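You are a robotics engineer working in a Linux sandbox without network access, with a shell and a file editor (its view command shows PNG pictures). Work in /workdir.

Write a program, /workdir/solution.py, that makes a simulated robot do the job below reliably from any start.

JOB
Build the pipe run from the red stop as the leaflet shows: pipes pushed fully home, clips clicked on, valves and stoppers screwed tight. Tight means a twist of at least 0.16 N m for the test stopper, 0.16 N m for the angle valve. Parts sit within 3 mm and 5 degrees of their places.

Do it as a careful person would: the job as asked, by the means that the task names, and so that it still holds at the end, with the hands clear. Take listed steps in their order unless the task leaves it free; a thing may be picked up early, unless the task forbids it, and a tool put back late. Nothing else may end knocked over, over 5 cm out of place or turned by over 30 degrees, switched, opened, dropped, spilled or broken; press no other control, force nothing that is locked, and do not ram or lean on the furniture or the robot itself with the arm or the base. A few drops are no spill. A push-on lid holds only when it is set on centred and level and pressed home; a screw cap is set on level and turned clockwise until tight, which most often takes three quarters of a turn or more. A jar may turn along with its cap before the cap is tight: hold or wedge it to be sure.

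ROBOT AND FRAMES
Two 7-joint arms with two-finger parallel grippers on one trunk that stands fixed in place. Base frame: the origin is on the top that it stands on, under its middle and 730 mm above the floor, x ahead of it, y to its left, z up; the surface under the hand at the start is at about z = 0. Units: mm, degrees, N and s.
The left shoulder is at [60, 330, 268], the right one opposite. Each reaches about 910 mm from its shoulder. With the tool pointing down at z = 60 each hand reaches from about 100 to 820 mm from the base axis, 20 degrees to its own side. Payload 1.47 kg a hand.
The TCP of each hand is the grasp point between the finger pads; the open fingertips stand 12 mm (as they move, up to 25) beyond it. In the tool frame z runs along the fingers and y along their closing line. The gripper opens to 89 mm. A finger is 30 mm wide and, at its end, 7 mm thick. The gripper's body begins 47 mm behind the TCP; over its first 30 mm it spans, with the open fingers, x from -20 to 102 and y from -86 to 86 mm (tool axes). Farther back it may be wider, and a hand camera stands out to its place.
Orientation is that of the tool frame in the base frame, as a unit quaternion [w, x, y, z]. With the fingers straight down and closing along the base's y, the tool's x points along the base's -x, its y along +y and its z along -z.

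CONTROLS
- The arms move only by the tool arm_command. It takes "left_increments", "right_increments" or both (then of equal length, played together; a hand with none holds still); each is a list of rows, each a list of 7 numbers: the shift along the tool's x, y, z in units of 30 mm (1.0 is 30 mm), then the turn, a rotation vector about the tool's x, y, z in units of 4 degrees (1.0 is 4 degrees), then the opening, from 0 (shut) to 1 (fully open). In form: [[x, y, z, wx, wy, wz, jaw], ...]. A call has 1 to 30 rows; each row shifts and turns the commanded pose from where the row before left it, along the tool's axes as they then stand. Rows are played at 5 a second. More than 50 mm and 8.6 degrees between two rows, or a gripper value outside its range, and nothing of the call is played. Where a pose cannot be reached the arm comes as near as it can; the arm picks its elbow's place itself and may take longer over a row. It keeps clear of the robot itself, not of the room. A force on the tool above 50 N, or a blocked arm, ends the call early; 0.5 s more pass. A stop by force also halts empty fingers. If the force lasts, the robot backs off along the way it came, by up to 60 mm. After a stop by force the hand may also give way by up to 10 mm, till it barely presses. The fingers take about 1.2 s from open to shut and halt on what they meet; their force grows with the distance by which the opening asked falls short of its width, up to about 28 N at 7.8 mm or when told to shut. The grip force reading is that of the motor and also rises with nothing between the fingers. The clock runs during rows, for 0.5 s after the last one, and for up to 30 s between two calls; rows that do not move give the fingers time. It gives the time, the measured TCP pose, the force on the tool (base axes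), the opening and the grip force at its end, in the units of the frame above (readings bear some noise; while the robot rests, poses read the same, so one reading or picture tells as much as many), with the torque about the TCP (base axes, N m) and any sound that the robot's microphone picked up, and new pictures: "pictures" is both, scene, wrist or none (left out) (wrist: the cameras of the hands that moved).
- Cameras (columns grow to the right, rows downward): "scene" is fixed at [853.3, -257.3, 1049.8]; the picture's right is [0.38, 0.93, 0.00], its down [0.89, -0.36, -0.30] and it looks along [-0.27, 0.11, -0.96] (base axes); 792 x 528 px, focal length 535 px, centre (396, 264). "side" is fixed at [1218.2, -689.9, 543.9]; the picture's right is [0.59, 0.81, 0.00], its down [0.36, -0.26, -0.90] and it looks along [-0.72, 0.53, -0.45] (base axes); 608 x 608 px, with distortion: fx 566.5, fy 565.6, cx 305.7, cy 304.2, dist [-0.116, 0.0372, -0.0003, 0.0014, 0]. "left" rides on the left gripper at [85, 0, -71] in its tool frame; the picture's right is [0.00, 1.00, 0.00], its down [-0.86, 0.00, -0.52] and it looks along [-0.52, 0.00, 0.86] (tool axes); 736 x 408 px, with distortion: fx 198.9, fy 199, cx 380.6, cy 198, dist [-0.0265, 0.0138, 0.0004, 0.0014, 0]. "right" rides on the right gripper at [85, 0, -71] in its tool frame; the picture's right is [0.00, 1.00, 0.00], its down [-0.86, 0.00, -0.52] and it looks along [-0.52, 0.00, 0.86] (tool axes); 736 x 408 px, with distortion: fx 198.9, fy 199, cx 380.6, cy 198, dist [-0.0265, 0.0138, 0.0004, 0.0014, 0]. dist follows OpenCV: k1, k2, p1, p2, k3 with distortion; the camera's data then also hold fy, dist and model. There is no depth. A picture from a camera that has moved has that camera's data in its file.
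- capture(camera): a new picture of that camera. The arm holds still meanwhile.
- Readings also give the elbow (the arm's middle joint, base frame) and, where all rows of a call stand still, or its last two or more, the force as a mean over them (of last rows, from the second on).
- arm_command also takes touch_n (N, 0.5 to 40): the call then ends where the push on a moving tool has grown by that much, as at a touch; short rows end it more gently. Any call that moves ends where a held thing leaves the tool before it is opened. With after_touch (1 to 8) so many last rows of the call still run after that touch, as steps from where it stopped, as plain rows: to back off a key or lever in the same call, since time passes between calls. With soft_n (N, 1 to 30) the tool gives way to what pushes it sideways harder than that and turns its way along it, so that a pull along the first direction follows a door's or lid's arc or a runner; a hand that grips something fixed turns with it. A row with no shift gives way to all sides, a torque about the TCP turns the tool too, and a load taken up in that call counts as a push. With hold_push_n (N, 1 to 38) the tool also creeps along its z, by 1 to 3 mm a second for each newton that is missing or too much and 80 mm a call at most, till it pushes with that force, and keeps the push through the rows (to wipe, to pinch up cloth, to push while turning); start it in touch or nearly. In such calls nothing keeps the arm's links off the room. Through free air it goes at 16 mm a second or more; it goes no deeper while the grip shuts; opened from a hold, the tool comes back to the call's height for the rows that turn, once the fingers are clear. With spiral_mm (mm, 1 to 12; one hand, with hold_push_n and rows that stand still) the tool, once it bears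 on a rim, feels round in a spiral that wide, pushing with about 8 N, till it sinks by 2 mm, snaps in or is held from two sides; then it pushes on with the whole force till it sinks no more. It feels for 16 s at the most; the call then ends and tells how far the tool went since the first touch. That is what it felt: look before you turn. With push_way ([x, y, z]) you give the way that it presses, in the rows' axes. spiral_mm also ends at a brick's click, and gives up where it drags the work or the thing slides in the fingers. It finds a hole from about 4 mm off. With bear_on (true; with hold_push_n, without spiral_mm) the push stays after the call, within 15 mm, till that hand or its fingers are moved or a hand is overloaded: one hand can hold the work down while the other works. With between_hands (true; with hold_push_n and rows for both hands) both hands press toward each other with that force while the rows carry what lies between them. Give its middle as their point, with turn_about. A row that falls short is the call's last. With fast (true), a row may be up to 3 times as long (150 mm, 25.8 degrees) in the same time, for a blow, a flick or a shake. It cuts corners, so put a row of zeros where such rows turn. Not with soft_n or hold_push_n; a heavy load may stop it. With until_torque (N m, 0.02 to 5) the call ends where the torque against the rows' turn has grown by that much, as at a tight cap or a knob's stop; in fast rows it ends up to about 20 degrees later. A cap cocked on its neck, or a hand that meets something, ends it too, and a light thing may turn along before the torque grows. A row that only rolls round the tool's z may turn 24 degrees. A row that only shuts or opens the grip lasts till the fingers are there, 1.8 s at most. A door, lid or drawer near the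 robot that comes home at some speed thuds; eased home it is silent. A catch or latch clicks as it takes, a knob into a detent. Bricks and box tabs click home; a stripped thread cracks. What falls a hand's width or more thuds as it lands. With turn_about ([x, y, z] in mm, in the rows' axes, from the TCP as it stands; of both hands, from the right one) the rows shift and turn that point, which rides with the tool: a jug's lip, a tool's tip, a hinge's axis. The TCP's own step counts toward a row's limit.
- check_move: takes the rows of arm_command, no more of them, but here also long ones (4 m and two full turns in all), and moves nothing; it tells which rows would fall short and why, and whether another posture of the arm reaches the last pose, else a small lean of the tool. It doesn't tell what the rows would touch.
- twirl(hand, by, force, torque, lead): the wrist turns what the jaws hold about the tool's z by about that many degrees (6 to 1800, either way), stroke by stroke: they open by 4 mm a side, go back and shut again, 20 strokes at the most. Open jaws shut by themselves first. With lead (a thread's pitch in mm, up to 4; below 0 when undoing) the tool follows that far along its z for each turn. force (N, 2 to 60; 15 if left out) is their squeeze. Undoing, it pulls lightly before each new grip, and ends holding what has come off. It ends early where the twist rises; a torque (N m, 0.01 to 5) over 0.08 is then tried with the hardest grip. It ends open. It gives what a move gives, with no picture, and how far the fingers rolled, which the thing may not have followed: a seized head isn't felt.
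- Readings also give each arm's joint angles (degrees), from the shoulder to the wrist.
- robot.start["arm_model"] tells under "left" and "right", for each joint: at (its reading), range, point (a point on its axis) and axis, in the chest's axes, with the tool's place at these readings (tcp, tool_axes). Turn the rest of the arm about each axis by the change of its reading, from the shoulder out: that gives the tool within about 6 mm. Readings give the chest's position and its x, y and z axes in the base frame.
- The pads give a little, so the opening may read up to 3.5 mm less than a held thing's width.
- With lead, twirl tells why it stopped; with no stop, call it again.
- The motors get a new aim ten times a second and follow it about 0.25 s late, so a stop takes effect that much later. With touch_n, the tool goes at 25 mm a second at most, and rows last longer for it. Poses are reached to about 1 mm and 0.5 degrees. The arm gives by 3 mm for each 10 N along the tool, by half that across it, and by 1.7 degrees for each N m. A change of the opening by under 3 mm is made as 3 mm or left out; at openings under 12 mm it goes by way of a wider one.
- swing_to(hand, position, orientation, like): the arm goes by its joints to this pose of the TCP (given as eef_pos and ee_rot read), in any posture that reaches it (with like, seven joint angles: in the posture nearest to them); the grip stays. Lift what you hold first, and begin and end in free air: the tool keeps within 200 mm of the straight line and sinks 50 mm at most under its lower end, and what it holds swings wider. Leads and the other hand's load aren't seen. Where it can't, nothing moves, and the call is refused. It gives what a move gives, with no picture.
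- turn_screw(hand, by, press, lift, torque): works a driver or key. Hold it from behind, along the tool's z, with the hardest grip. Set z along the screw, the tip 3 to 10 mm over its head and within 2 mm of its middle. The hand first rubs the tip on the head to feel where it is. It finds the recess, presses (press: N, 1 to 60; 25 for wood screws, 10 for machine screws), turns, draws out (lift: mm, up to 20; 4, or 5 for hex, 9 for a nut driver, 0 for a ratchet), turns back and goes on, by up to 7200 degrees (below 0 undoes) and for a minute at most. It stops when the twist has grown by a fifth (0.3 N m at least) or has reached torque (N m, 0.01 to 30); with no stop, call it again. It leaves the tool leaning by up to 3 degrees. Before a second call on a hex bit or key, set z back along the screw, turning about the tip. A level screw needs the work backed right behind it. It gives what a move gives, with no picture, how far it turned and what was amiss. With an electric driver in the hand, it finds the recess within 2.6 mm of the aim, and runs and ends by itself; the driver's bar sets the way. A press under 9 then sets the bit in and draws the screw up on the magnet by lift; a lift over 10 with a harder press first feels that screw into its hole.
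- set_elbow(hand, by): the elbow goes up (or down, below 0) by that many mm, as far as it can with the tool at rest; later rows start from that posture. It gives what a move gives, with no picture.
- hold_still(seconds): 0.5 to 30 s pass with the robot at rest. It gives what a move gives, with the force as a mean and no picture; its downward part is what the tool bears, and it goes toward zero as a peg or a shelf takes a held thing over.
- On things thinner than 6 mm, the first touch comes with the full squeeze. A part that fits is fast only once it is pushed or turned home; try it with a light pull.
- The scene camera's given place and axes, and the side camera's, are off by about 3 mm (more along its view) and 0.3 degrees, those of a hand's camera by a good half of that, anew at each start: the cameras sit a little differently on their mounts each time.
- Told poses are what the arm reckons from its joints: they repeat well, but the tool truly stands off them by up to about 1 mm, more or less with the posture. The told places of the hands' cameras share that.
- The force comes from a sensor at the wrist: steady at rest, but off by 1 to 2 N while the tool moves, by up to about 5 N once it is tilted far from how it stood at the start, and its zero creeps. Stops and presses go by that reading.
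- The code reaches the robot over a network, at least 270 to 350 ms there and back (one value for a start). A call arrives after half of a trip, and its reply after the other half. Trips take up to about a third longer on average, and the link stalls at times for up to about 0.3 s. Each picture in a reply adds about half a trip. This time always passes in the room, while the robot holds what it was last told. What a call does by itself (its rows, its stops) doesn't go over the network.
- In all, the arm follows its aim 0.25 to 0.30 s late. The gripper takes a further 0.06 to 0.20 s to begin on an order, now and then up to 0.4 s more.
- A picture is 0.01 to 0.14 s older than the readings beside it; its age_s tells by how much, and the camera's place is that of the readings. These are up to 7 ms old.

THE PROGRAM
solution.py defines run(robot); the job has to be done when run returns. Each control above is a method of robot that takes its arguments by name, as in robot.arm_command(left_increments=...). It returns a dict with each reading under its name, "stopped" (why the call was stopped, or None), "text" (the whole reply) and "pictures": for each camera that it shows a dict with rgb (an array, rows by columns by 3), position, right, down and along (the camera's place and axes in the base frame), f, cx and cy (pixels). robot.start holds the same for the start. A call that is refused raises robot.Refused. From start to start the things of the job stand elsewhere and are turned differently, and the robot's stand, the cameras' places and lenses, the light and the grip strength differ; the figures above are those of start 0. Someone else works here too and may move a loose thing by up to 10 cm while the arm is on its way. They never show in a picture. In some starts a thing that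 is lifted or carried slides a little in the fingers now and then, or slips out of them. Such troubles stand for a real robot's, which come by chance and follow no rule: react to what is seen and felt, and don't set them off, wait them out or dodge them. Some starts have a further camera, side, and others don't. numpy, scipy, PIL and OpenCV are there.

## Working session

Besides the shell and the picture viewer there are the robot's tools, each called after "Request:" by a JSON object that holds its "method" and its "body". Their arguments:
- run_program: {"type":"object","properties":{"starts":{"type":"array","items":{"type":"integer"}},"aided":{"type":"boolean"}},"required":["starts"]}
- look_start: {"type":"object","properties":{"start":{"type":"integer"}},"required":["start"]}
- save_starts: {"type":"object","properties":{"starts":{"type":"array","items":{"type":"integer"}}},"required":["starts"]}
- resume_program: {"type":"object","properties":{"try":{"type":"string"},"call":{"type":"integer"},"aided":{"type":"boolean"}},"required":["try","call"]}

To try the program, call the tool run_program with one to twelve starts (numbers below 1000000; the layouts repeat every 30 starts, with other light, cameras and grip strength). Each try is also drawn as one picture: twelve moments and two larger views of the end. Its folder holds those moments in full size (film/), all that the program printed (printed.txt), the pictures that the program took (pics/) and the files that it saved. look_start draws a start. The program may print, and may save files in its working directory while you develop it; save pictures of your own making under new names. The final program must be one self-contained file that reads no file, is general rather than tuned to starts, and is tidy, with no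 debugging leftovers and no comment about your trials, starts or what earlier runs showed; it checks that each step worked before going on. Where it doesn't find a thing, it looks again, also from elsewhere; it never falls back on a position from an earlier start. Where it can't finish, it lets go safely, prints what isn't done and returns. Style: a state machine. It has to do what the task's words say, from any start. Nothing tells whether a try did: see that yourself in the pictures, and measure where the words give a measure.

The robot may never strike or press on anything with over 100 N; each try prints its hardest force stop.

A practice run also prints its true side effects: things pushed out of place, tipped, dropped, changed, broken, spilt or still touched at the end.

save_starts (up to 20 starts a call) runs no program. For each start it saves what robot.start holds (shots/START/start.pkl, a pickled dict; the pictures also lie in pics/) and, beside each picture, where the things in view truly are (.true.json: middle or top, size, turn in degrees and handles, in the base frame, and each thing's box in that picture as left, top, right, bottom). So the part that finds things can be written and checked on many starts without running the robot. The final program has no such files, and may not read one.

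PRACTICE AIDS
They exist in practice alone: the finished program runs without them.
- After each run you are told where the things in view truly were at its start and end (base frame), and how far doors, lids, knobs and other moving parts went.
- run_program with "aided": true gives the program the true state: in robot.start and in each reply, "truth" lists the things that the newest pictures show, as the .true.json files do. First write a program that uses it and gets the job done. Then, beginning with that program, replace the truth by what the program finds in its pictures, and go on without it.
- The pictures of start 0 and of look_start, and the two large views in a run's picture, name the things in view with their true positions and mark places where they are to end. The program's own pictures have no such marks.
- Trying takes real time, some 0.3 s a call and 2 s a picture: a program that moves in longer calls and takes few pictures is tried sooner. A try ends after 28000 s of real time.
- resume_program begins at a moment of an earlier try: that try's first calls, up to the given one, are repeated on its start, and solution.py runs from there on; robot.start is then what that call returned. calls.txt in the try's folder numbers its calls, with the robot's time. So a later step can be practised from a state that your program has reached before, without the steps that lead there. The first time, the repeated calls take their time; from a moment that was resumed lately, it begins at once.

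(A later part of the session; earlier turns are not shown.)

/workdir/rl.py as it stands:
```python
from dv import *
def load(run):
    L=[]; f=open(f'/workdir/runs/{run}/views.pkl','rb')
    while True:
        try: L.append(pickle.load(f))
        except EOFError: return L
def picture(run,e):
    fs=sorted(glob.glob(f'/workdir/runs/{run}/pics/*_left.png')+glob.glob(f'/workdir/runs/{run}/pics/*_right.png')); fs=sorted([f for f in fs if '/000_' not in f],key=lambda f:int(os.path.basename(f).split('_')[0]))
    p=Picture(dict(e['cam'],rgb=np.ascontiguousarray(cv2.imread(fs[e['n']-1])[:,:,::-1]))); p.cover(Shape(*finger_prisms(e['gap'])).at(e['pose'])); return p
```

```bash
cd /workdir; cat src/j_job.py
```

```text
# ---------------------------------------------------------------------- job

@dataclass(eq=False)
class Station:
    """A step of the leaflet: a part of a kind goes to a place on the rail."""
    name: str
    kind: Kind
    place: np.ndarray
    entry: float = 0.0          # how far beyond its place it is set down, to be pushed toward the red stop
    base: "Station" = None      # what it is pushed or screwed into
    part: Part = None
    upsets: int = 0
    plans: int = 0
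    pressed: bool = False       # whether it has had the firm push that ends all doubt

    def hopeless(self):
        return self.upsets >= MOST_UPSETS or self.plans >= MOST_PLANS


def leaflet_steps():
    fittings = [Station(f"{kind.name} {number}", kind, shift(x, 0, RAIL_FLOOR) @ spin(Z, turn), entry)
                for kind, number, x, turn, entry
                in zip((ELBOW, TEE, TEE, ELBOW), (1, 1, 2, 2), STATIONS, (0, 0, 0, 180), (12, 22.5, 22.5, 22.5))]
    steps = fittings[:1]
    for k in range(3):
        steps += [Station(f"pipe {k + 1}", PIPE, shift(STATIONS[k] + 60, 0, PIPE_HEIGHT), 21.5, fittings[k]), fittings[k + 1]]
    steps += [Station(f"clip {k + 1}", CLIP, shift(x, 0, RAIL_FLOOR)) for k, x in enumerate(SEATS)]
    steps += [Station(f"{kind.name} on {fittings[k].name}", kind, fittings[k].place @ SCREW_SEAT, 0, fittings[k])
              for kind, k in ((VALVE, 1), (VALVE, 2), (STOPPER, 0), (STOPPER, 3))]
    return steps + [Station("closing up the run", None, fittings[3].place, 0, fittings[3])]


SCREW_SEAT = shift(z=RING_TOP - THREAD)
VIEWS = np.array([shift(-75, 70), shift(-25, 0), shift(-75, -70)])
STOP_PLAY = 0.5     # the first elbow is left so far from the red stop; the first pipe's push closes the gap
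SIDESTEP = 60
SLIDE_FIT, CLOSE_UP, PUSH_FIT, FIRM_PUSH, HOLD_DOWN, LEVEL, CLICK_FIT = 4, 9, 24, 38, 28, 15, 38      # the most force for each
TIGHT = 0.28        # N m
MOST_UPSETS, MOST_PLANS = 10, 30
MOST_UPSETS = 7  #DEV

State = Enum("State", "SURVEY FIND PLAN DISLODGE PICK CARRY SET_DOWN DRIVE VERIFY CLOSE_UP RECOVER END")


class Job:
    """The state machine. Each state is a method that does its step, checks it and returns the next state."""

    def __init__(self, robot):
        readings = dict(robot.start)
        self.robot, self.hands = robot, [Hand(robot, name, readings) for name in ("left", "right")]
        self.world, self.stations, self.random = World(), leaflet_steps(), np.random.default_rng(0)
        self.todo = list(self.stations)
        self.hand = self.hands[0]       # the hand at work
        self.part = None                # the part being worked on
        self.hop = None                 # the carry under way
        self.held = None                # the part's pose in the tool's frame while the hand holds it
        self.taken_at = None            # the tool's pose where it took the part
        self.misses = 0                 # how often the held part has landed too high
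        self.vain_surveys = 0

    def run(self):
        state = State.SURVEY
        while state is not State.END:
            note(state.name, self.station.name)  #DEV
            try:
                state = getattr(self, state.name.lower())()
            except (Setback, self.robot.Refused) as trouble:
                print(f"{self.station.name}: {trouble}")
                note('SETBACK', trouble)  #DEV
                self.station.upsets += 1
                state = State.RECOVER if self.station.upsets < MOST_UPSETS + 3 else State.END
        print("Not done: " + ", ".join(station.name for station in self.todo) if self.todo else "The pipe run is built.")

    # Helpers

    @property
    def station(self):
        return (self.todo or self.stations[-1:])[0]

    def luck(self, shape):
        """Noise for the choices, which grows with each upset so that a failed way is not simply repeated."""
        return self.random.random(shape) * min(self.station.upsets, 3)

    def goal(self, station):
        """Where a step's part is to end; what goes into a fitting follows that fitting."""
        if station.kind.screws:
            return station.base.part.pose @ SCREW_SEAT
        return moved(self.world.rail @ station.place, self.along() * (self.creep(station.base) if station.base else 0))

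    def creep(self, station):
        """How far a fitted part stands beyond its place, along the rail."""
        return (station.part.pose - self.world.rail @ station.place)[:3, 3] @ self.along()

    def short_by(self, pose):
        """How far a part at this pose still has to go toward the red stop."""
        return (pose - self.goal(self.station))[:3, 3] @ self.along()

    def along(self):
        return self.world.rail[:3, 0]

    def planner(self, part):
        mine = part.kind is self.station.kind
        return Planner(self.hands, self.world.terrain(part), self.world.bench, part.kind,
                       self.goal(self.station) if mine else part.pose, self.along() * self.station.entry, self.luck)

    def helper(self):
        return next(hand for hand in self.hands if hand is not self.hand)

    def use(self, hand):
        """Puts a hand to work, with the other one out of its way."""
        self.hand = hand
        if not self.helper().parked:
            self.helper().park(self.world.terrain())
        return hand

    def view(self, place):
        """Three close pictures of a place from different sides."""
        terrain, options = self.world.terrain(), []
        for hand, turn in product(self.hands, range(-140, 141, 20)):
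            views = placed(spin(Z, bearing(place - hand.shoulder) + turn) @ DOWN, (*place[:2], 88)) @ VIEWS
            rise = max(0, 12 - clearance(terrain, views, hand_points(FULL_GAP, 0)))
            views = shift(z=rise) @ views
            cost = rise / 10 + abs(turn) / 50 + 30 * np.exp(-hand.ease(views).min() / 6) - place[1] * hand.side / 100
            options.append((cost + 2 * hand.parked + self.luck(()), hand, views))
        _, hand, views = min(options, key=lambda option: option[0])
        self.use(hand)
        pictures = []
        for view in views:
            hand.travel(terrain, view)
            pictures.append(hand.look())
        return pictures

    def examine(self, part):
        """Looks closely at a loose part, and at its neighbours if they show. Tells whether it is there."""
        pictures = self.view(part.place)
        self.world.align(pictures, part.place)
        for picture, other in product(pictures, self.world.parts):
            picture.cover(other.prisms() if other is not part and (other.fitted or other.fresh) else [])
        if not self.world.recognise(part, pictures):
            part.kind, part.doubt = None, 2
            return False
        for other in self.world.loose():
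            if not other.fresh and other.distance(part.place) < 100 and other in self.world.parts:
                self.world.recognise(other, pictures, thorough=False)
        return True

    def fingertip_pose(self, hand, terrain, places):
        """The best pose for touching one of the places from above with shut fingers; each place comes with a cost."""
        tools = every([shift(*place[:3]) for place in places], shift(z=fingertip(0)) @ ROUND @ DOWN)
        costs = strain(terrain, hand, shift(z=3) @ tools, np.zeros(len(tools)))[0] + np.repeat(places[:, 3], len(ROUND))
        costs += np.abs(hand.posture(tools)[:, 6]) / 100
        return costs.min(), tools[costs.argmin()]

    def touch(self, hand, terrain, tool, coming_from=0 * X, beyond=4):
        """Sets the shut fingers on a top where the tool pose says that it is."""
        hand.grip(0)
        hover = moved(tool, Z * max(15, 12 - clearance(terrain, tool, hand.outline())))
        hand.travel(terrain, moved(hover, coming_from))
        hand.move(hover, step=15, rest=1)
        if abs(hand.lower(tool, beyond)) > 3.5:
            raise Setback("the fingertips did not land where they should")

    def engaged(self, pose):
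        """Whether a part at this pose is lined up with its place and only needs driving home."""
        station = self.station
        for twin in self.goal(station) @ turns(Z, station.kind.twins):
            error = inv(twin) @ pose
            x, y, z = (pose - twin)[:3, 3] @ self.world.rail[:3, :3]
            upright = angle_between(error[:3, 2], Z) < 8 or station.kind is PIPE
            if upright and (station.kind.screws or angle_between(error[:3, 0], X) < 8):
                if station.entry:
                    return -5 < x < station.entry - 5.5 and abs(y) < 5 and abs(z) < 5
                return np.hypot(x, y) < 2.5 and z < (7.5 if station.kind.screws else 3.5)
        return False

    # States

    def survey(self):
        """Finds the bench and the loose parts, roughly, with the scene camera."""
        world = self.world
        for hand in self.hands:
            hand.park(Terrain([]) if world.bench is None else world.terrain())
        picture = Picture(self.robot.capture(camera="scene")["pictures"]["scene"])
        seen, first = find_bench(picture), world.bench is None
        if first:
            world.bench = placed(spin(Z, bearing(seen[:3, 0])), (*seen[:2, 3], 0))
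            world.rail, world.leaflet = world.bench @ RAIL_ON_BENCH, find_leaflet(picture, seen)
            for hand in self.hands if world.leaflet is not None else ():
                hand.hurdle = world.bench @ world.leaflet @ LEAFLET_TOP
            place = apply(world.rail, X * STATIONS[0])
            pictures = self.view(place)
            world.align(pictures, place, spans=range(-12, 13, 6))
            note('  bench', world.bench[:3, 3].round(1), turn_of(world.bench).round(2), 'rail', world.rail[:3, 3].round(1), turn_of(world.rail).round(2), support(RAIL, world.rail, pictures))  #DEV
            if support(RAIL, world.rail, pictures)[0] < 0.3:
                self.hand.park(world.terrain())
                world.bench = None
                raise Setback("the rail was not found")
        world.parts = [part for part in world.parts if part.kind or part.doubt == 2 and self.vain_surveys < 2]
        for part in world.parts:
            part.fresh = False
        wanted = [station.kind.material for station in self.todo if station.kind]
        world.add_spots(world.spots(picture, seen), wanted)
        if self.vain_surveys:
            for x in (-300, -100, 100, 300):
                hand = self.use(max(self.hands, key=lambda hand: hand.side * apply(world.bench, X * x)[1]))
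                place = apply(world.bench, np.array([x, -30, 260]))
                hand.travel(world.terrain(), placed(spin(Z, bearing(place - hand.shoulder)) @ DOWN, place))
                world.add_spots(world.spots(hand.look(), world.bench), [])
        note('  parts', ' '.join('%s%s(%d %d)' % (p.material[:2], '?' * p.doubt, *p.place[:2]) for p in world.parts if not p.fitted))  #DEV
        return State.FIND

    def find(self):
        """Takes the parts in the order in which they lie; looks closely at the next and at what is near it or its place."""
        kind = self.station.kind
        if self.station.hopeless():
            return State.RECOVER
        if kind is None:
            return State.CLOSE_UP
        goal = self.goal(self.station)[:3, 3]
        choice = [part for part in self.world.parts if part.material == kind.material and part.kind in (None, kind)
                  and not part.fitted and part.doubt < 2]
        if not choice:
            self.vain_surveys += 1
            raise Setback(f"no {kind.name} was found")
        self.part = min(choice, key=lambda part: (part is not self.part, part.doubt, part.place @ self.along()))
        likely = not self.part.doubt
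        if not self.examine(self.part):
            return State.SURVEY if likely else State.FIND
        if self.part.kind is not kind:
            return State.FIND
        for other in self.world.loose():
            if not other.fresh and min(other.distance(self.part.place), other.distance(goal)) < 85 and other in self.world.parts:
                self.examine(other)
        self.vain_surveys = 0
        return State.PLAN

    def plan(self):
        """Chooses the next carry: for the part itself, or for a neighbour that is in the way."""
        part, goal = self.part, self.goal(self.station)
        self.station.plans += 1
        if self.engaged(part.pose) and not part.kind.screws:
            return State.DRIVE
        others = [other for other in self.world.loose() if other is not part and other.kind]
        path = apply(np.array([goal, moved(goal, self.along() * self.station.entry)]), part.kind.shape.points)
        free = Terrain([prism for other in others for prism in other.prisms()]).above(path, 4).min() > 0
        self.hop = self.planner(part).plan(part.pose) if free else None
        near = [(other.distance(place), other, place) for other in others for place in (part.place, goal[:3, 3])[1 - free:]]
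        for distance, other, place in sorted(near, key=lambda entry: entry[0]):
            if not self.hop and distance < 110 and (other.fresh or self.examine(other)):
                self.part, self.hop = other, self.planner(other).aside(other.pose, place)
        if not self.hop and free:
            self.part, self.hop = part, self.planner(part).aside(part.pose, part.place)
        if not self.hop:
            self.part = part if free or not others else min(others, key=lambda other: other.distance(goal[:3, 3]))
            return State.DISLODGE
        note('  hop', self.part.kind.name, self.hop.arm.name, 'cost %.1f final %s width %.0f' % (self.hop.cost, self.hop.final, self.hop.grasp['width']), 'lean %.0f -> %.0f' % tuple(angle_between((p @ self.hop.grasp['pose'])[:3, 2], -Z) for p in (self.part.pose, self.hop.target)), self.hop.grasp['pose'][:3, 3].round(), 'to', self.hop.target[:3, 3].round())  #DEV
        return State.PICK

    def dislodge(self):
        """Slides a part that offers no grasp a little way toward open ground, with the side of the shut fingers."""
        part, terrain, others = self.part, self.world.terrain(), self.world.terrain(self.part)
        points, options = apply(part.pose, part.kind.shape.points), []
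        for hand, turn, across, up in product(self.hands, ROUND, CROSSWISE, (-4, 2)):
            way = turn[:3, 0]
            behind = part.place + way * ((points - part.place) @ way).min() + Z * (up + fingertip(0))
            tools = np.array([placed(turn @ across @ DOWN, behind + way * far) for far in (-22, -8, 6, 20)])
            cost = strain(terrain, hand, tools[:1], np.zeros(1))[0][0] + strain(others, hand, tools, np.zeros(4))[0].max()
            cost += sum(max(0, -others.above(points + way * far)) for far in (10, 20, 30)) + up / 3
            x, y, _ = apply(inv(self.world.bench), part.place + 30 * way)
            options.append((cost + max(abs(x) - 480, abs(y) - 160, 0) / 3 + self.luck(()), hand, tools[0], way))
        cost, hand, tool, way = min(options, key=lambda option: option[0])
        if np.isinf(cost):
< truncated lines 275-328 >
... = tool @ self.held
            elif not self.can_set_down(terrain):
                raise Setback(f"the {part.kind.name} slid too far in the fingers")
        picture.cover(part.kind.shape.at(hand.pose() @ self.held))
        bench, goal = self.world.bench, self.goal(self.station)
        self.world.align([picture], hop.target[:3, 3])
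        if hop.final and part.kind.screws:
            self.measure(self.station.base.part, [picture])
        before = hop.target  #DEV
        hop.target = self.goal(self.station) @ inv(goal) @ hop.target if hop.final else self.world.bench @ inv(bench) @ hop.target
        note('  target moved', (hop.target - before)[:3, 3].round(1))  #DEV
        return State.SET_DOWN

    def set_in_pose(self):
        return moved(self.hop.target, self.along() * self.station.entry * self.hop.final)

    def can_set_down(self, terrain):
        tools = shift(z=1.5) @ np.array([self.set_in_pose(), self.hop.target]) @ inv(self.held)
        axial = angle_between(self.held[:3, 2], -Z) < 4 and np.hypot(*self.held[:2, 3]) < 3
        return (np.isfinite(strain(terrain, self.hand, tools, np.full(2, self.hop.grasp["width"]))[0]).all()
                and (axial or not (self.hop.final and self.part.kind.screws)))

    def find_in_hand(self, picture):
        """The held part's pose in the tool's frame, and whether it has slid from where it was."""
        shape, tool = self.part.kind.shape, self.hand.pose()
        pads = tool @ shift(z=fingertip(self.hand.gap()) - 9)
        twists = turns(Z, range(-12, 13, 4) if self.part.kind in (ELBOW, TEE) else [0])     # they are held by a round neck
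        firm = locate(shape, tool @ self.held @ twists, [picture], (0.6, 0.4, 0.6, 0.7, 1, 1), pads)
        plumb = pads @ spin(Y, angle_about(pads[:3, 1], pads[:3, 2], -Z))
        starts = [plumb @ shift(z=sag) @ spin(Y, turn) @ inv(plumb) @ firm for sag, turn in product((0, 4, 8), range(-24, 25, 8))]
        slid = locate(shape, starts, [picture], (0.8, 0.4, 3, 0.7, 8, 1), plumb)
        (a, evidence), (b, rival) = (support(shape, pose, [picture]) for pose in (firm, slid))
        for tag, pose, sh, ev in ('firm', firm, a, evidence), ('slid', slid, b, rival):  #DEV
            d = inv(pads) @ pose @ inv(tool @ self.held) @ pads  #DEV
            note('  in hand', tag, 'plain %.2f ev %.0f' % (sh / self.part.kind.plain, ev), d[:3, 3].round(1), turn_of(d).round(1), versus(self.part.kind, pose))  #DEV
        has_slid = rival > (evidence + 15 if self.misses and self.part.kind is not PIPE else 1.25 * evidence + 35)
        return inv(tool) @ (slid if has_slid else firm), has_slid

    def measure(self, part, pictures, shifts=(0, -2.5, 2.5, 5)):
        """Follows a fitting that may have crept along the rail."""
        starts = [moved(part.pose, self.along() * x) for x in shifts]
        part.put(locate(part.kind.shape, starts, pictures, (2, 1, 0.2, 0, 0, 1)))
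        note('  measure', part.kind.name, (inv(self.world.rail) @ part.pose)[:3, 3].round(1), versus(part.kind, part.pose))  #DEV

    def set_down(self):
        """Lowers the part by touch and lets go unless it is to be driven home; if it lands too high, it is measured anew."""
        part, hop, hand = self.part, self.hop, self.hand
        tool = self.set_in_pose() @ inv(self.held)
        hand.move(moved(placed(tool, hand.aim[:3, 3]), (tool - hand.pose())[:3, 3] * (1, 1, 0)))
        if part.kind is PIPE:       # it lands off its middle, and would pivot under a firmer touch
            hand.lower(moved(tool, 3.5 * Z))
            hand.push(moved(tool, -6 * Z), -Z, 1.2)
        else:
            hand.lower(tool, beyond=6)
        note('  landed %.1f' % (hand.pose() - tool)[2, 3], hand.load().round(1), (hand.pose() - tool)[:2, 3].round(1))  #DEV
        if part.kind.screws and hop.target[2, 2] > 0.9 and self.taken_at is not None:
            down = self.find_hole(tool)
        else:
            down = (hand.pose() - tool)[2, 3] < (4.8 if hop.final and part.kind is CLIP else 3.5 if hop.final else 8)
        if not down and self.taken_at is not None:
            self.misses += 1
            if self.misses > 2:
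                raise Setback(f"the {part.kind.name} did not sink into its place")
            return State.CARRY
        hand.relax()
        part.put(hand.pose() @ self.held)
        if hop.final and part.kind is not CLIP:
            return State.DRIVE
        self.let_go()
        return State.DRIVE if hop.final else State.FIND

    def find_hole(self, tool):
        """Tells whether the held part's thread stands in its hole, after feeling round for it if it is on the rim."""
        hand = self.hand
        for felt_round in (False, True):
            height = (hand.pose() - tool)[2, 3]
            if height < THREAD - 2.4 or height < THREAD + 3 and hand.hemmed_in(self.world.rail[:3, 1]):
                return True
            if felt_round or height > THREAD + 6:
                return False
            hand.play([], rest=3, hold_push_n=6, spiral_mm=5, push_way=(-hand.pose()[2, :3]).tolist())
            note('  spiral', (hand.pose() - tool)[:3, 3].round(1), hand.load().round(1))  #DEV
            hand.aim = hand.pose()
            hand.relax()

    def let_go(self):
        hand, part = self.hand, self.part
        part.put(hand.pose() @ self.held)
        leeway = strain(self.world.terrain(part), hand, moved(hand.pose(), Z)[None], self.hop.grasp["width"][None])[1][0]
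        self.held, part.fresh = None, False
        hand.grip(hand.gap() + 2 + 2 * leeway)
        hand.withdraw(self.world.terrain())

    def drive(self):
        """Pushes, clicks or screws the part home."""
        station = self.station
        if station.kind is CLIP:
            self.press_on(apply(self.goal(station), Z * CLIP_TOP), CLICK_FIT)
        elif station.kind.screws:
            self.screw_in()
        elif self.held is None:
            self.press_home()
        elif station.kind is PIPE:
            self.hold_down(station.base.part)
            self.push_home(PUSH_FIT, beyond=10, tries=3)
            self.stand_back()
            self.let_go()
        else:
            self.push_home(SLIDE_FIT, beyond=-STOP_PLAY if station is self.stations[0] else 4, tries=8)
            self.let_go()
        return State.VERIFY

    def push_home(self, force, beyond, tries):
        """Pushes the held part toward the red stop, at most so far beyond its place; feels about if it catches on a rim."""
        hand, along = self.hand, self.along()
        home = self.hop.target @ inv(self.held)
        home[2, 3] = hand.pose()[2, 3]
        for y, z in [(0, 0), (1.5, 0), (-1.5, 0), (0, 2.5), (2, 2.5), (-2, 2.5), (3, 0), (-3, 0)][:tries]:
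            aim = moved(home, self.world.rail[:3, :3] @ (-beyond, y, z))
            hand.settle(aim[:3, 3] + along * ((hand.pose() - aim)[:3, 3] @ along + 2.5 * bool(y or z)))
            hand.push(aim, -along, force)
            note('  pushed to', ((hand.pose() - home)[:3, 3] @ self.world.rail[:3, :3]).round(1), hand.load().round(1), (y, z))  #DEV
            hand.relax()
            note('  relaxed', ((hand.pose() - home)[:3, 3] @ self.world.rail[:3, :3]).round(1), hand.load().round(1), self.helper().load().round(1))  #DEV
            if (hand.pose() - home)[:3, 3] @ along < 9:
                break

    def press_home(self):
        """Levels a part that has stopped short in the run, and pushes it on."""
        station, part = self.station, self.part
        if (part.pose - self.goal(station))[2, 3] > 1.5:
            self.press_on(apply(part.pose, Z * RING_TOP) if part.kind is not PIPE else part.place + 15 * self.along() + 7.5 * Z, LEVEL)
        last = next((step.part for step in reversed(self.stations) if step.part and step.kind in (ELBOW, TEE)), None)
        self.push_from_behind(part, self.short_by(part.pose), FIRM_PUSH if last else SLIDE_FIT, held_down=last)
        station.pressed = True

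    def push_from_behind(self, part, distance, force, lean=0, held_down=None):
        """Pushes a part in the run toward the red stop with the edge of the shut fingers."""
        rail, along, terrain = self.world.rail, self.along(), self.world.terrain()
        hand = self.use(max(self.hands, key=lambda hand: hand.side * along[1]))
        back = apply(inv(rail) @ part.pose, part.kind.shape.points)[:, 0].max()
        tools = rail @ shift(back + 19, 0, PIPE_HEIGHT - 5) @ spin(Y, lean) @ shift(z=fingertip(0)) @ LENGTHWISE @ DOWN
        tool = tools[hand.ease(tools).argmax()]
        self.touch(hand, terrain, tool, beyond=0)
        if held_down:
            self.hold_down(held_down)
        hand.push(moved(tool, -along * (distance + 15)), -along, force)
        note('  pushed from behind', ((hand.pose() - tool)[:3, 3] @ rail[:3, :3]).round(1), hand.load().round(1))  #DEV
        hand.relax(resting=0)
        hand.nudge(3 * along)
        self.stand_back()
        hand.withdraw(terrain)

    def hold_down(self, fitting):
        """Presses on a fitting with the other hand's shut fingers, so that neither it tips nor the board slides."""
        helper = self.helper()
        tip = placed(self.world.rail, apply(fitting.pose, Z * RING_TOP)) @ shift(6, 0, 5) @ spin(Y, -45)
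        tools = tip @ CROSSWISE @ DOWN @ shift(z=-fingertip(0))
        self.touch(helper, self.world.terrain(self.part), tools[helper.ease(tools).argmax()], -SIDESTEP * self.along())
        helper.press(HOLD_DOWN)
        note('  holding', helper.pose()[:3, 3], helper.load().round(1))  #DEV

    def stand_back(self):
        """Takes the other hand out of the way."""
        helper, terrain = self.helper(), self.world.terrain(self.part)
        if not helper.parked:
            helper.relax(resting=0)
            helper.nudge(20 * Z, step=10)
            helper.nudge(SIDESTEP * helper.side * Y)
            helper.withdraw(terrain)
            helper.park(terrain)

    def press_on(self, top, force):
        terrain = self.world.terrain()
        options = [(*self.fingertip_pose(hand, terrain, np.array([[*top, hand.parked]])), hand) for hand in self.hands]
        _, tool, hand = min(options, key=lambda option: option[0])
        self.touch(self.use(hand), terrain, tool)
        snaps = hand.snaps  #DEV
        hand.press(force)
        note('  pressed %.1f' % (hand.pose() - tool)[2, 3], hand.load().round(1), 'snaps', hand.snaps - snaps)  #DEV
        hand.withdraw(terrain)

    def screw_in(self):
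        hand = self.hand
        hand.press(2)
        for _ in range(4):
            reply = hand.call("twirl", hand=hand.name, by=1500, force=15, torque=TIGHT, lead=1.8)
            note('  twirl', extras(reply), hand.pose()[:3, 3].round(1))  #DEV
            if reply["stopped"]:
                break
        hand.aim, hand.opening = hand.pose(), hand.gap()
        note('  creep %.1f' % ((hand.pose() - self.world.rail @ self.station.place)[:3, 3] @ self.along()))  #DEV
        self.part.put(self.goal(self.station))
        self.held = None
        hand.withdraw(self.world.terrain())
        if "torque" not in (reply["stopped"] or ""):
            raise Setback(f"the {self.part.kind.name} did not come tight")

    def verify(self):
        """Measures the part against its place; one that is not home is taken up again."""
        station, part, world = self.station, self.part, self.world
        shape, place = part.kind.shape, self.goal(station)[:3, 3] + self.along() * 22 * (part.kind is PIPE)
        pictures = self.view(place)
        world.align(pictures, place)
        if station.base:
            self.measure(station.base.part, pictures)
        if part.kind is PIPE:
            for picture in pictures:
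                picture.cover(station.base.part.prisms())
        goal = self.goal(station)
        if station.entry:
            skews = [shift(-47) @ spin((0, *skew)) @ shift(47) for skew in product((0, -2.5), (0, -2.5, 2.5))]
            starts = every([moved(goal, self.along() * x) for x in range(-3, 25, 3)], skews if part.kind is PIPE else skews[:1])
        else:
            starts = every([moved(goal, Z * z) for z in (0, 3, 6)], turns(Z, range(0, 360, 30) if part.kind is VALVE else [0]))
        pose = locate(shape, starts, pictures, (3, 3, 3, 3, 3, 5))
        x, y, z = (pose - goal)[:3, 3] @ world.rail[:3, :3]
        plain = support(shape, pose, pictures)[0] / part.kind.plain
        note('  verify plain %.2f' % plain, np.round((x, y, z), 1), turn_of(inv(goal) @ pose).round(1), versus(part.kind, pose))  #DEV
        if plain < 0.55:
            raise Setback(f"the {part.kind.name} is not at its place")
        part.put(pose)
        short = station.entry and x > (2.6 if station.pressed else 1.4)
        if short or abs(y) > 3 or z > (2.5 if part.kind is PIPE else 1.5) or not self.engaged(pose):
            if station.entry and self.engaged(pose) and not station.pressed:
                return State.DRIVE
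            raise Setback(f"the {part.kind.name} is not home")
        station.part, part.fitted, self.part = part, True, None
        if part.kind in (ELBOW, TEE):
            part.put(part.kind.squared(pose))
        self.todo.remove(station)
        return State.FIND

    def close_up(self):
        """Screwing can draw the fittings apart along the rail; if it has, pushes the run back against the red stop."""
        last = self.station.base
        for allowed, force in ((1, CLOSE_UP), (2, LEVEL), (4, None)):
            pictures = self.view(last.part.place)
            self.world.align(pictures, last.part.place)
            self.measure(last.part, pictures, np.arange(-10, 6, 2.5))
            note('  creep of the run %.1f' % self.creep(last))  #DEV
            if self.creep(last) < allowed:
                self.todo.remove(self.station)
                break
            if force:
                self.push_from_behind(last.part, self.creep(last), force, lean=20)
        self.hand.park(self.world.terrain())
        return State.END

    def recover(self):
        """Gets the hands free after an upset. A part that is still held goes back to where it was taken."""
        hand, world = self.hand, self.world
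        if self.held is not None:
            hand.aim = hand.pose()
            self.stand_back()
            hand.grip(0)
            if hand.gap() < 5:
                self.held = None
            elif self.engaged(hand.pose() @ self.held):
                self.let_go()
            elif self.taken_at is not None:
                self.hop, self.taken_at = replace(self.hop, target=self.taken_at @ self.held, final=False), None
                return State.CARRY
            else:
                hand.lower(moved(hand.pose(), -150 * Z))
                self.let_go()
        for hand in self.hands:
            if not hand.parked and world.bench is not None:
                hand.withdraw(world.terrain())
                hand.park(world.terrain())
        return State.END if self.station.hopeless() else State.SURVEY


def run(robot):
    Job(robot).run()
```

```bash
cd /workdir; cat src/f_kinds.py; cat /tmp/ed.py; cat /tmp/t26.py
```

```text
# ------------------------------------------------------------------- grasps

@cache
def hand_points(width, leeway):
    """Points on the hand, in the tool frame, as it shuts on a width from a leeway on each side."""
    tip, inner, outer = fingertip(width), width / 2, width / 2 + leeway
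    slices = [(tip, both(15), (inner, outer + 7), 5), (tip - 6, both(15), (inner, outer + 10), 7),
              (tip - 12, both(15), (inner, outer + 13), 10), (tip - 22, both(15), (inner, outer + 13), 10),
              (tip - 36, both(18), (inner, outer + 15), 12), (tip - 50, both(19), (inner, outer + 29), 13),
              (tip - 66, both(20), (inner, outer + 43), 14), (-45, both(22), (6, 44), 15), (-47, (64, 104), (7, 21), 14),
              (-81, (-60, 106), (8, 23), 17), (-85, both(38), (30, 56), 20), (-122, (-60, 60), (10, 48), 20),
              (-175, both(50), (12, 58), 25), (-235, both(62), (15, 62), 31), (-300, both(62), (15, 62), 31)]
    half = np.vstack([grid(xs, ys, step, z).reshape(-1, 3) for z, xs, ys, step in slices])
    return np.vstack([half, half * (1, -1, 1)])


def finger_prisms(gap):
    tip, inner = fingertip(gap), gap / 2
    return [box(both(half), (side * inner, side * (inner + thick)), (tip - back, tip - front))
            for side in both(1) for half, thick, front, back in ((15, 8, 0, 36), (18, 30, 36, 66))]


# A grasp: the tool's pose in the part's frame, the width it shuts on, and how much less surely it holds than the best.
GRASP = np.dtype([("pose", float, (4, 4)), ("width", float), ("flaw", float)])


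def grasps_on(width, frames, heights, patch, bulk=None, leans=(0, 15, 30, 45, 60, 70, 90, 120, 150, 180), flaw=0.0):
    """The grasps across a width along each frame's y whose pads lie well on the patch (x, z) and keep off the bulk."""
    tip, hand = fingertip(width), hand_points(width, 6)
    patch, hand = grid(*patch, 1).reshape(-1, 3)[:, [0, 2, 1]], hand[hand[:, 2] > -50]
    grasps, flips = [], turns(Z, (0, 180))
    for height, lean, aside, depth in product(heights, leans, (0, -7, 7), (13, 9, 5.5, 2, -1.5)):
        pose = shift(z=height) @ spin(Y, lean) @ DOWN @ shift(aside, 0, depth - tip)
        touched = apply(inv(pose), patch)
        touched = touched[(np.abs(touched[:, 0]) < 13) & (touched[:, 2] < tip - 2)]
        spread = np.linalg.norm(touched.std(0)) if len(touched) > 3 else 0
        if spread > 2:
            own_flaw = flaw + 6 / spread + abs(aside) / 14 + np.linalg.norm(touched.mean(0) - Z * (tip - 9)) / 12
            grasps += [(turned @ flip, width, own_flaw) for turned in frames @ pose
                       if bulk is None or bulk.outside(apply(turned, hand)).min() > 1.2 for flip in flips]
    return np.array(grasps, GRASP)


def end_grasps(length, frames, flaw):
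    """The grasps from foot to top."""
    return grasps_on(length, frames @ shift(z=length / 2) @ spin(Y, 90) @ spin(Z, 90), [0], (both(6), both(6)), None, [0], flaw)


@dataclass(eq=False)
class Kind:
    name: str
    material: str
    shape: Shape
    plain: float        # the share of its edges that shows in a good fit
    downs: tuple        # the directions in its frame that may point down when it rests; the first is how it is fitted
    twins: tuple        # the turns about its z after which it fits as before
    grasps: np.ndarray
    screws: bool = False
    axle: np.ndarray = None     # the axis about which it is round

    def squared(self, pose):
        """A measured pose without what means nothing: the roll of a round part, and the last degrees of a tilt."""
        if self.axle is not None:
            rolls = pose @ turns(self.axle, range(0, 360, 2))
            pose = rolls[np.argmin(rolls[:, 2, :3] @ self.downs[-1])]
        for down in self.downs:
            if np.abs(down).max() == 1 and angle_between(pose[:3, :3] @ down, -Z) < 3:
                middle = shift(*apply(pose, self.shape.middle))
                return middle @ tipped(pose[:3, :3] @ down, -Z) @ inv(middle) @ pose
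        return pose

    def resting(self, pose):
        """The pose that is turned like this one and touches a level top at the origin."""
        turned = placed(pose, 0)
        return placed(turned, -np.r_[apply(turned, self.shape.middle)[:2], apply(turned, self.shape.points)[:, 2].min()])


def lying(rolls, pitch):
    return [apply(spin(Z, roll) @ spin(Y, pitch), X) for roll in rolls]


NOZZLE_SWEEP = Shape(rod(23, 27, 37))
ROUND, LENGTHWISE, CROSSWISE = turns(Z, range(0, 360, 15)), turns(Z, (0, 180)), turns(Z, (90, 270))
RING = (0, 0), (33, 46)
ELBOW = Kind("elbow", "brass", ELBOW_SHAPE, 0.5, (-Z, *lying((90, 270), -12), *lying([180], -7), X, Z), (0,),
             np.r_[grasps_on(26.7, ROUND, [40], RING, Shape(*ELBOW_SHAPE.prisms[2:])), end_grasps(46, ROUND, 3),
                   grasps_on(43.4, LENGTHWISE, [2], (both(17), (0, 3)), flaw=4)])
TEE = Kind("tee", "brass", TEE_SHAPE, 0.5, (-Z, *lying((90, 270), -12), X, Z), (0, 180),
           np.r_[grasps_on(26.7, ROUND, [40], RING, Shape(*TEE_SHAPE.prisms[2:])), end_grasps(46, ROUND, 3),
                 grasps_on(59.8, CROSSWISE, [20], (both(9), (11, 29)), flaw=4)])
PIPE = Kind("pipe", "copper", PIPE_SHAPE, 0.5, (-Z,), (0, 180),
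            grasps_on(15, LENGTHWISE, [0], (both(47), (0, 0)), leans=(0, 15, 30, 45)), axle=X)
CLIP = Kind("clip", "white", CLIP_SHAPE, 0.7, (-Z, X, -X, Y, Z), (0, 180),
            np.r_[grasps_on(43, LENGTHWISE, (14, 28), (both(7), (0, 36))), end_grasps(36, LENGTHWISE, 2),
                  grasps_on(15.5, CROSSWISE, [30], (both(21), (28, 36)))])
VALVE = Kind("valve", "chrome", VALVE_SHAPE, 0.33, (-Z, *lying((180, 124, 236, 67, 293), 3)), range(0, 360, 30),
             np.r_[grasps_on(29.7, ROUND, [53], ((0, 0), (46, 59)), NOZZLE_SWEEP), end_grasps(62, ROUND, 2),
                   grasps_on(27, ROUND, [14], ((0, 0), (10, 18)), NOZZLE_SWEEP, [90], 3)], screws=True)
STOPPER = Kind("stopper", "blue", STOPPER_SHAPE, 0.5, (-Z, Z, *lying([0], -1)), range(0, 360, 30),
               np.r_[grasps_on(27.8, ROUND, (14, 24, 35), ((0, 0), (12, 42))), end_grasps(44, ROUND, 2)],
               screws=True, axle=Z)
KINDS = ELBOW, TEE, PIPE, CLIP, VALVE, STOPPER
def sub(f,a,b,n=1):
    s=open(f).read(); assert s.count(a)>=1,(f,a); assert n!=1 or s.count(a)==1,(f,a,s.count(a)); open(f,'w').write(s.replace(a,b))
def between(f,a,b,new):
    s=open(f).read(); i=s.index(a); j=s.index(b,i) if b else len(s); open(f,'w').write(s[:i]+new+s[j:])
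A,B,C,D,E_,F,G,H,I,J=['/workdir/src/%s.py'%n for n in 'a_base b_shapes c_models d_vision e_survey f_kinds g_world h_planner i_hand j_job'.split()]
import sys; sys.path.insert(0,'/workdir'); sys.path.insert(0,'/tmp')
from s20 import *
from rl import *
run='037_start26'; V=load(run); pics=[picture(run,e) for e in V[-3:]]
Wb,L,Lf=R[26]; Wb=moved(Wb,np.array([1,-2,0])); Lf=LF[26]
w=World(); w.bench=Wb; w.rail=Wb@RAIL_ON_BENCH; w.leaflet=inv(Wb)@Lf
for a in arms: a.hurdle=Lf@LEAFLET_TOP; a.parked=True
p=Part('chrome',np.array([421,487,25.])); w.parts=[p]; print(w.recognise(p,pics),p.pose.round(2))
j=Job.__new__(Job); j.world=w; j.hands=arms; j.stations=leaflet_steps(); j.todo=j.stations[11:]; j.random=np.random.default_rng(0); j.part=p
for s in j.stations[:7]: s.part=Part('x',0*X,kind=s.kind); s.part.put(w.rail@s.place); s.part.fitted=True; w.parts.append(s.part)
pl=j.planner(p); print([(a.name,len(g),np.unique(g['width'])) for a,g,c in pl.holds(p.pose)])
t=time.time(); print(pl.plan(p.pose), time.time()-t); h=pl.aside(p.pose,p.place); print(h and (h.cost,h.grasp['width'],h.target.round(2)), time.time()-t)
def touch(hand,terrain,tool,beyond): print('touch',hand.name,tool.round(2)); raise SystemExit
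j.touch=touch; j.use=lambda h:h
j.dislodge()
```

```bash
cd /workdir; sed -n 270,332p src/j_job.py; cat src/c_models.py; cat /tmp/s20.py
```

```text
            cost += sum(max(0, -others.above(points + way * far)) for far in (10, 20, 30)) + up / 3
            x, y, _ = apply(inv(self.world.bench), part.place + 30 * way)
            options.append((cost + max(abs(x) - 480, abs(y) - 160, 0) / 3 + self.luck(()), hand, tools[0], way))
        cost, hand, tool, way = min(options, key=lambda option: option[0])
        if np.isinf(cost):
            raise Setback(f"the {part.kind.name} can be neither grasped nor pushed")
        self.touch(self.use(hand), terrain, tool, beyond=0)
        hand.feel(42 * way, 6, 3)
        note('  dislodged', hand.name, 'cost %.1f' % cost, way.round(1), (hand.pose() - tool)[:3, 3].round(1), hand.load().round(1))  #DEV
        hand.nudge(-5 * way)
        hand.withdraw(terrain)
        part.put(moved(part.pose, 20 * way))
        return State.FIND

    def pick(self):
        """Checks from above that the part is still there, and takes it."""
        part, grasp, hand = self.part, self.hop.grasp, self.use(self.hop.arm)
        shape, width, terrain = part.kind.shape, grasp["width"], self.world.terrain()
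        tool = part.pose @ grasp["pose"]
        leeway = strain(self.world.terrain(part), hand, tool[None], width[None])[1][0]
        rise = Z * max(15, 12 - clearance(terrain, tool, hand_points(width, (FULL_GAP - width) / 2)))
        hand.travel(terrain, moved(tool, rise))
        pictures = [hand.look()]
        pose = refine(shape, part.pose, pictures, (1.5, 1.5, 0.3, 0, 0, 2), shift(*part.place))
        note('  hover plain %.2f' % (support(shape, pose, pictures)[0] / part.kind.plain), (pose - part.pose)[:3, 3].round(1), 'leeway', leeway, versus(part.kind, pose))  #DEV
        if support(shape, pose, pictures)[0] < 0.33 * part.kind.plain:
            raise Setback(f"the {part.kind.name} is no longer where it was")
        part.put(pose)
        tool = pose @ grasp["pose"]
        hand.grip(width + 2 * leeway)
        hand.move(moved(tool, rise))
        if hand.lower(tool) > 2.5:
            raise Setback("the fingers met something on the way down")
        held = inv(hand.pose()) @ pose
        held[1, 3] = inv(grasp["pose"])[1, 3]
        hand.grip(0)
        note('  gap', hand.gap(), hand.load().round(1), hand.read('grasp_force'))  #DEV
        if not -5 < hand.gap() - width < 3:
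            hand.grip(width + 2 * leeway)
            raise Setback(f"the fingers did not shut on the {part.kind.name} as planned")
        self.held, self.taken_at, self.misses = held, tool, 0
        return State.DRIVE if self.hop.final and self.engaged(pose) else State.CARRY

    def carry(self):
        """Brings the part over its target and measures both."""
        part, hop, hand = self.part, self.hop, self.hand
        terrain = self.world.terrain(part)
        for _ in range(3):
            tool, load = self.set_in_pose() @ inv(self.held), apply(self.held, part.kind.shape.points)
            rise = max(12 - clearance(terrain, tool, np.vstack([hand.outline(), load])), 25 - terrain.above(apply(tool, load), 8))
            hand.travel(terrain, moved(tool, Z * rise), load)
            picture = hand.look()
            if hand.gap() < hop.grasp["width"] / 2:
                raise Setback(f"the {part.kind.name} has slipped out")
            self.held, slid = self.find_in_hand(picture)
            if not slid:
                break
            if self.taken_at is None:
                hop.target = tool @ self.held
            elif not self.can_set_down(terrain):
                raise Setback(f"the {part.kind.name} slid too far in the fingers")
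        picture.cover(part.kind.shape.at(hand.pose() @ self.held))
        bench, goal = self.world.bench, self.goal(self.station)


# -------------------------------------------------------- the things of the job
# The bench's and the rail's frames lie on the table, x along the run, away from the red stop.
# A part's frame lies at its foot, z up as it is to be fitted; a pipe's lies in its middle.

BOARD_TOP, RAIL_FLOOR, PIPE_HEIGHT, BLOCK_TOP = 12, 16, 36, 25
RING_TOP, THREAD = 46, 10        # the height of a fitting, and the length that screws into it
CLIP_TOP = 37
RAIL_ON_BENCH = shift(0, 70)
BLOCKS = [shift(x, -100) for x in (-300, -220, 220, 300)]
STATIONS = -190.3, -70.7, 48.9, 168.5    # where the fittings stand along the rail
SEATS = -130, -10, 110           # where the pipes' middles and the clips sit

BOARD = Shape(box(both(400), both(180), (0, BOARD_TOP)))
BLOCK = Shape(box(both(17), both(17), (BOARD_TOP, BLOCK_TOP)), bore(8.8, BLOCK_TOP))
CHOCKS = Shape(*[box((e * 188, e * 218), (70 + f * 28, 70 + f * 39.5), (BOARD_TOP, 18.5)) for e in both(1) for f in both(1)],
               *[box((e * 223.5, e * 235), (55, 85), (BOARD_TOP, 18.5)) for e in both(1)])
CRADLES = Shape(*[box((x + e - 4, x + e + 4), (-25 + f * 8, -25 + f * 12.4), (BOARD_TOP, 27.5))
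                  for x in (-135, 0, 135) for e in both(34.4) for f in both(1)])
BENCH = Shape(*BOARD.prisms, *CHOCKS.prisms, *CRADLES.prisms, *[prism for at in BLOCKS for prism in BLOCK.at(at)])
RAIL = Shape(box((-222, -208.1), both(26.8), (BOARD_TOP, 34)),
             *[box((-221, 222.4), (f * 23.9, f * 25.8), (24, 24.4)) for f in both(1)],
             *[box((x + e * 9.2, x + e * 11.4), both(22), (RAIL_FLOOR, 22)) for x in SEATS for e in both(1)],
             *[box((x - 3.9, x + 3.9), both(7.2), (RAIL_FLOOR, 28.7)) for x in SEATS], creases=False)
RAIL_BED = Shape(box(both(222), both(26.8), (BOARD_TOP, RAIL_FLOOR)))
LEAFLET = Shape((np.array([(-6.0, 0), (200, 0), (200, 275), (125, 275)]), -216, 216, spin(Y, 90) @ spin(Z, 90)))
LEAFLET_TOP = shift(0, 140, 265)


def fitting_shape(*ends):
    sockets = [shift(z=20) @ spin(Y, 90 * end) for end in ends]
    return Shape(rod(13.35, 32.5, 46), bore(10, 46), box(both(17.8), both(21.7), (0, 3.6)),
                 box(both(11.25), both(11.25), (2, 32.5)), *[bore(1.9, 3.6, shift(y=y)) for y in both(17)],
                 *[rod(11.25, 0, 29.9, socket) for socket in sockets])


TEE_SHAPE, ELBOW_SHAPE = fitting_shape(-1, 1), fitting_shape(1)
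PIPE_SHAPE = Shape(rod(7.5, -47.5, 47.5, spin(Y, 90)))
CLIP_SHAPE = Shape(box(both(7.6), both(21.5), (28, 35.9)), *[box(both(7.6), (f * 8.5, f * 21.5), (0, 29)) for f in both(1)])
VALVE_SHAPE = Shape(rod(14.85, 46, 59), rod(11.8, 58, 61.9), bore(6, 61.9), rod(11.3, 17, 47), rod(14.5, 10.1, 18.2, sides=6),
                    rod(7.6, 0, 11), rod(4.8, 0, 22.1, shift(z=32) @ spin(Y, 90)))
STOPPER_SHAPE = Shape(rod(13.8, 14, 42.1), rod(11.4, 41, 43.9), rod(14.3, 10, 14.8), rod(7.5, 0, 11))
import sys,time,resource; sys.path.insert(0,'/workdir')
t0=time.time()
from dv import *
R=pickle.load(open('/workdir/layouts.pkl','rb')); K={k.name:k for k in KINDS}; LF=pickle.load(open('/workdir/leaflets.pkl','rb'))
class A(Arm):
    def __init__(s,n,sd): s.name=n; s.shoulder=np.array([60,330.*sd,268]); s.side=sd; s.mirror=np.diag([1,-sd,1,1]); s.hurdle=None
arms=[A('left',1),A('right',-1)]
ST=[(s.kind,s.place,s.entry) for s in leaflet_steps()]
if __name__=='__main__':
  for s in map(int,sys.argv[1:]):
    Wb,L,Lf=R[s]; Lf=LF.get(s,Lf); L=[[K[n],P,False] for n,P in L]; rail=Wb@RAIL_ON_BENCH; txt=''; t0=time.time(); tm=0
    for a in arms: a.hurdle=Lf@LEAFLET_TOP
    def planner(part,goal,e): return Planner(arms,Terrain(BENCH.at(Wb)+RAIL.at(rail)+RAIL_BED.at(rail)+LEAFLET.at(Lf)+[p for l in L if l is not part for p in l[0].shape.at(l[1])]),Wb,part[0],goal,e*Y,np.zeros)
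    for kind,g,e in ST:
        txt+=' '+kind.name[0]+':'; last=None
        for n in range(7):
            c=sorted([l for l in L if l[0] is kind and not l[2]],key=lambda l:(l is not last,l[1][1,3]))[:1]
            for part in c:
                t2=time.time(); pl=planner(part,rail@g,e); h=pl.plan(part[1]); tm=max(tm,time.time()-t2)
                if h: last=part; break
                txt+='x'
            else:
                b=c[0]
                for part in sorted([l for l in L if l is not b and not l[2]],key=lambda l:np.linalg.norm(l[1][:3,3]-b[1][:3,3])):
                    if np.linalg.norm(part[1][:3,3]-b[1][:3,3])>110: h=None; break
                    pl=planner(part,part[1],0); h=pl.aside(part[1],b[1][:3,3])
                    if h: txt+='[clear %s]'%part[0].name; break
            if h is None: txt+='FAIL(%d %d)'%tuple(apply(inv(Wb),b[1][:3,3])[:2]); b[1]=rail@g; b[2]=True; break
            lw=strain(pl.terrain,h.arm,(part[1]@h.grasp['pose'])[None],h.grasp['width'][None])[1][0]
            txt+=h.arm.name[0].upper()+('%.0f'%h.cost if n==0 else '')+('n' if lw<6 else '')+('<%d>'%h.grasp['width'] if h.grasp['width']!=part[0].grasps['width'][0] else '')
            if kind is PIPE: t=h.target@h.grasp['pose']; txt+='(%d%s)'%(angle_between(t[:3,2],-Z)+.5,'+-'[int(t[1,0]<0)])
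            part[1]=h.target
            if h.final: part[1]=rail@g; part[2]=True; break
    print(s,txt,'%.0fs'%(time.time()-t0),flush=True)
```

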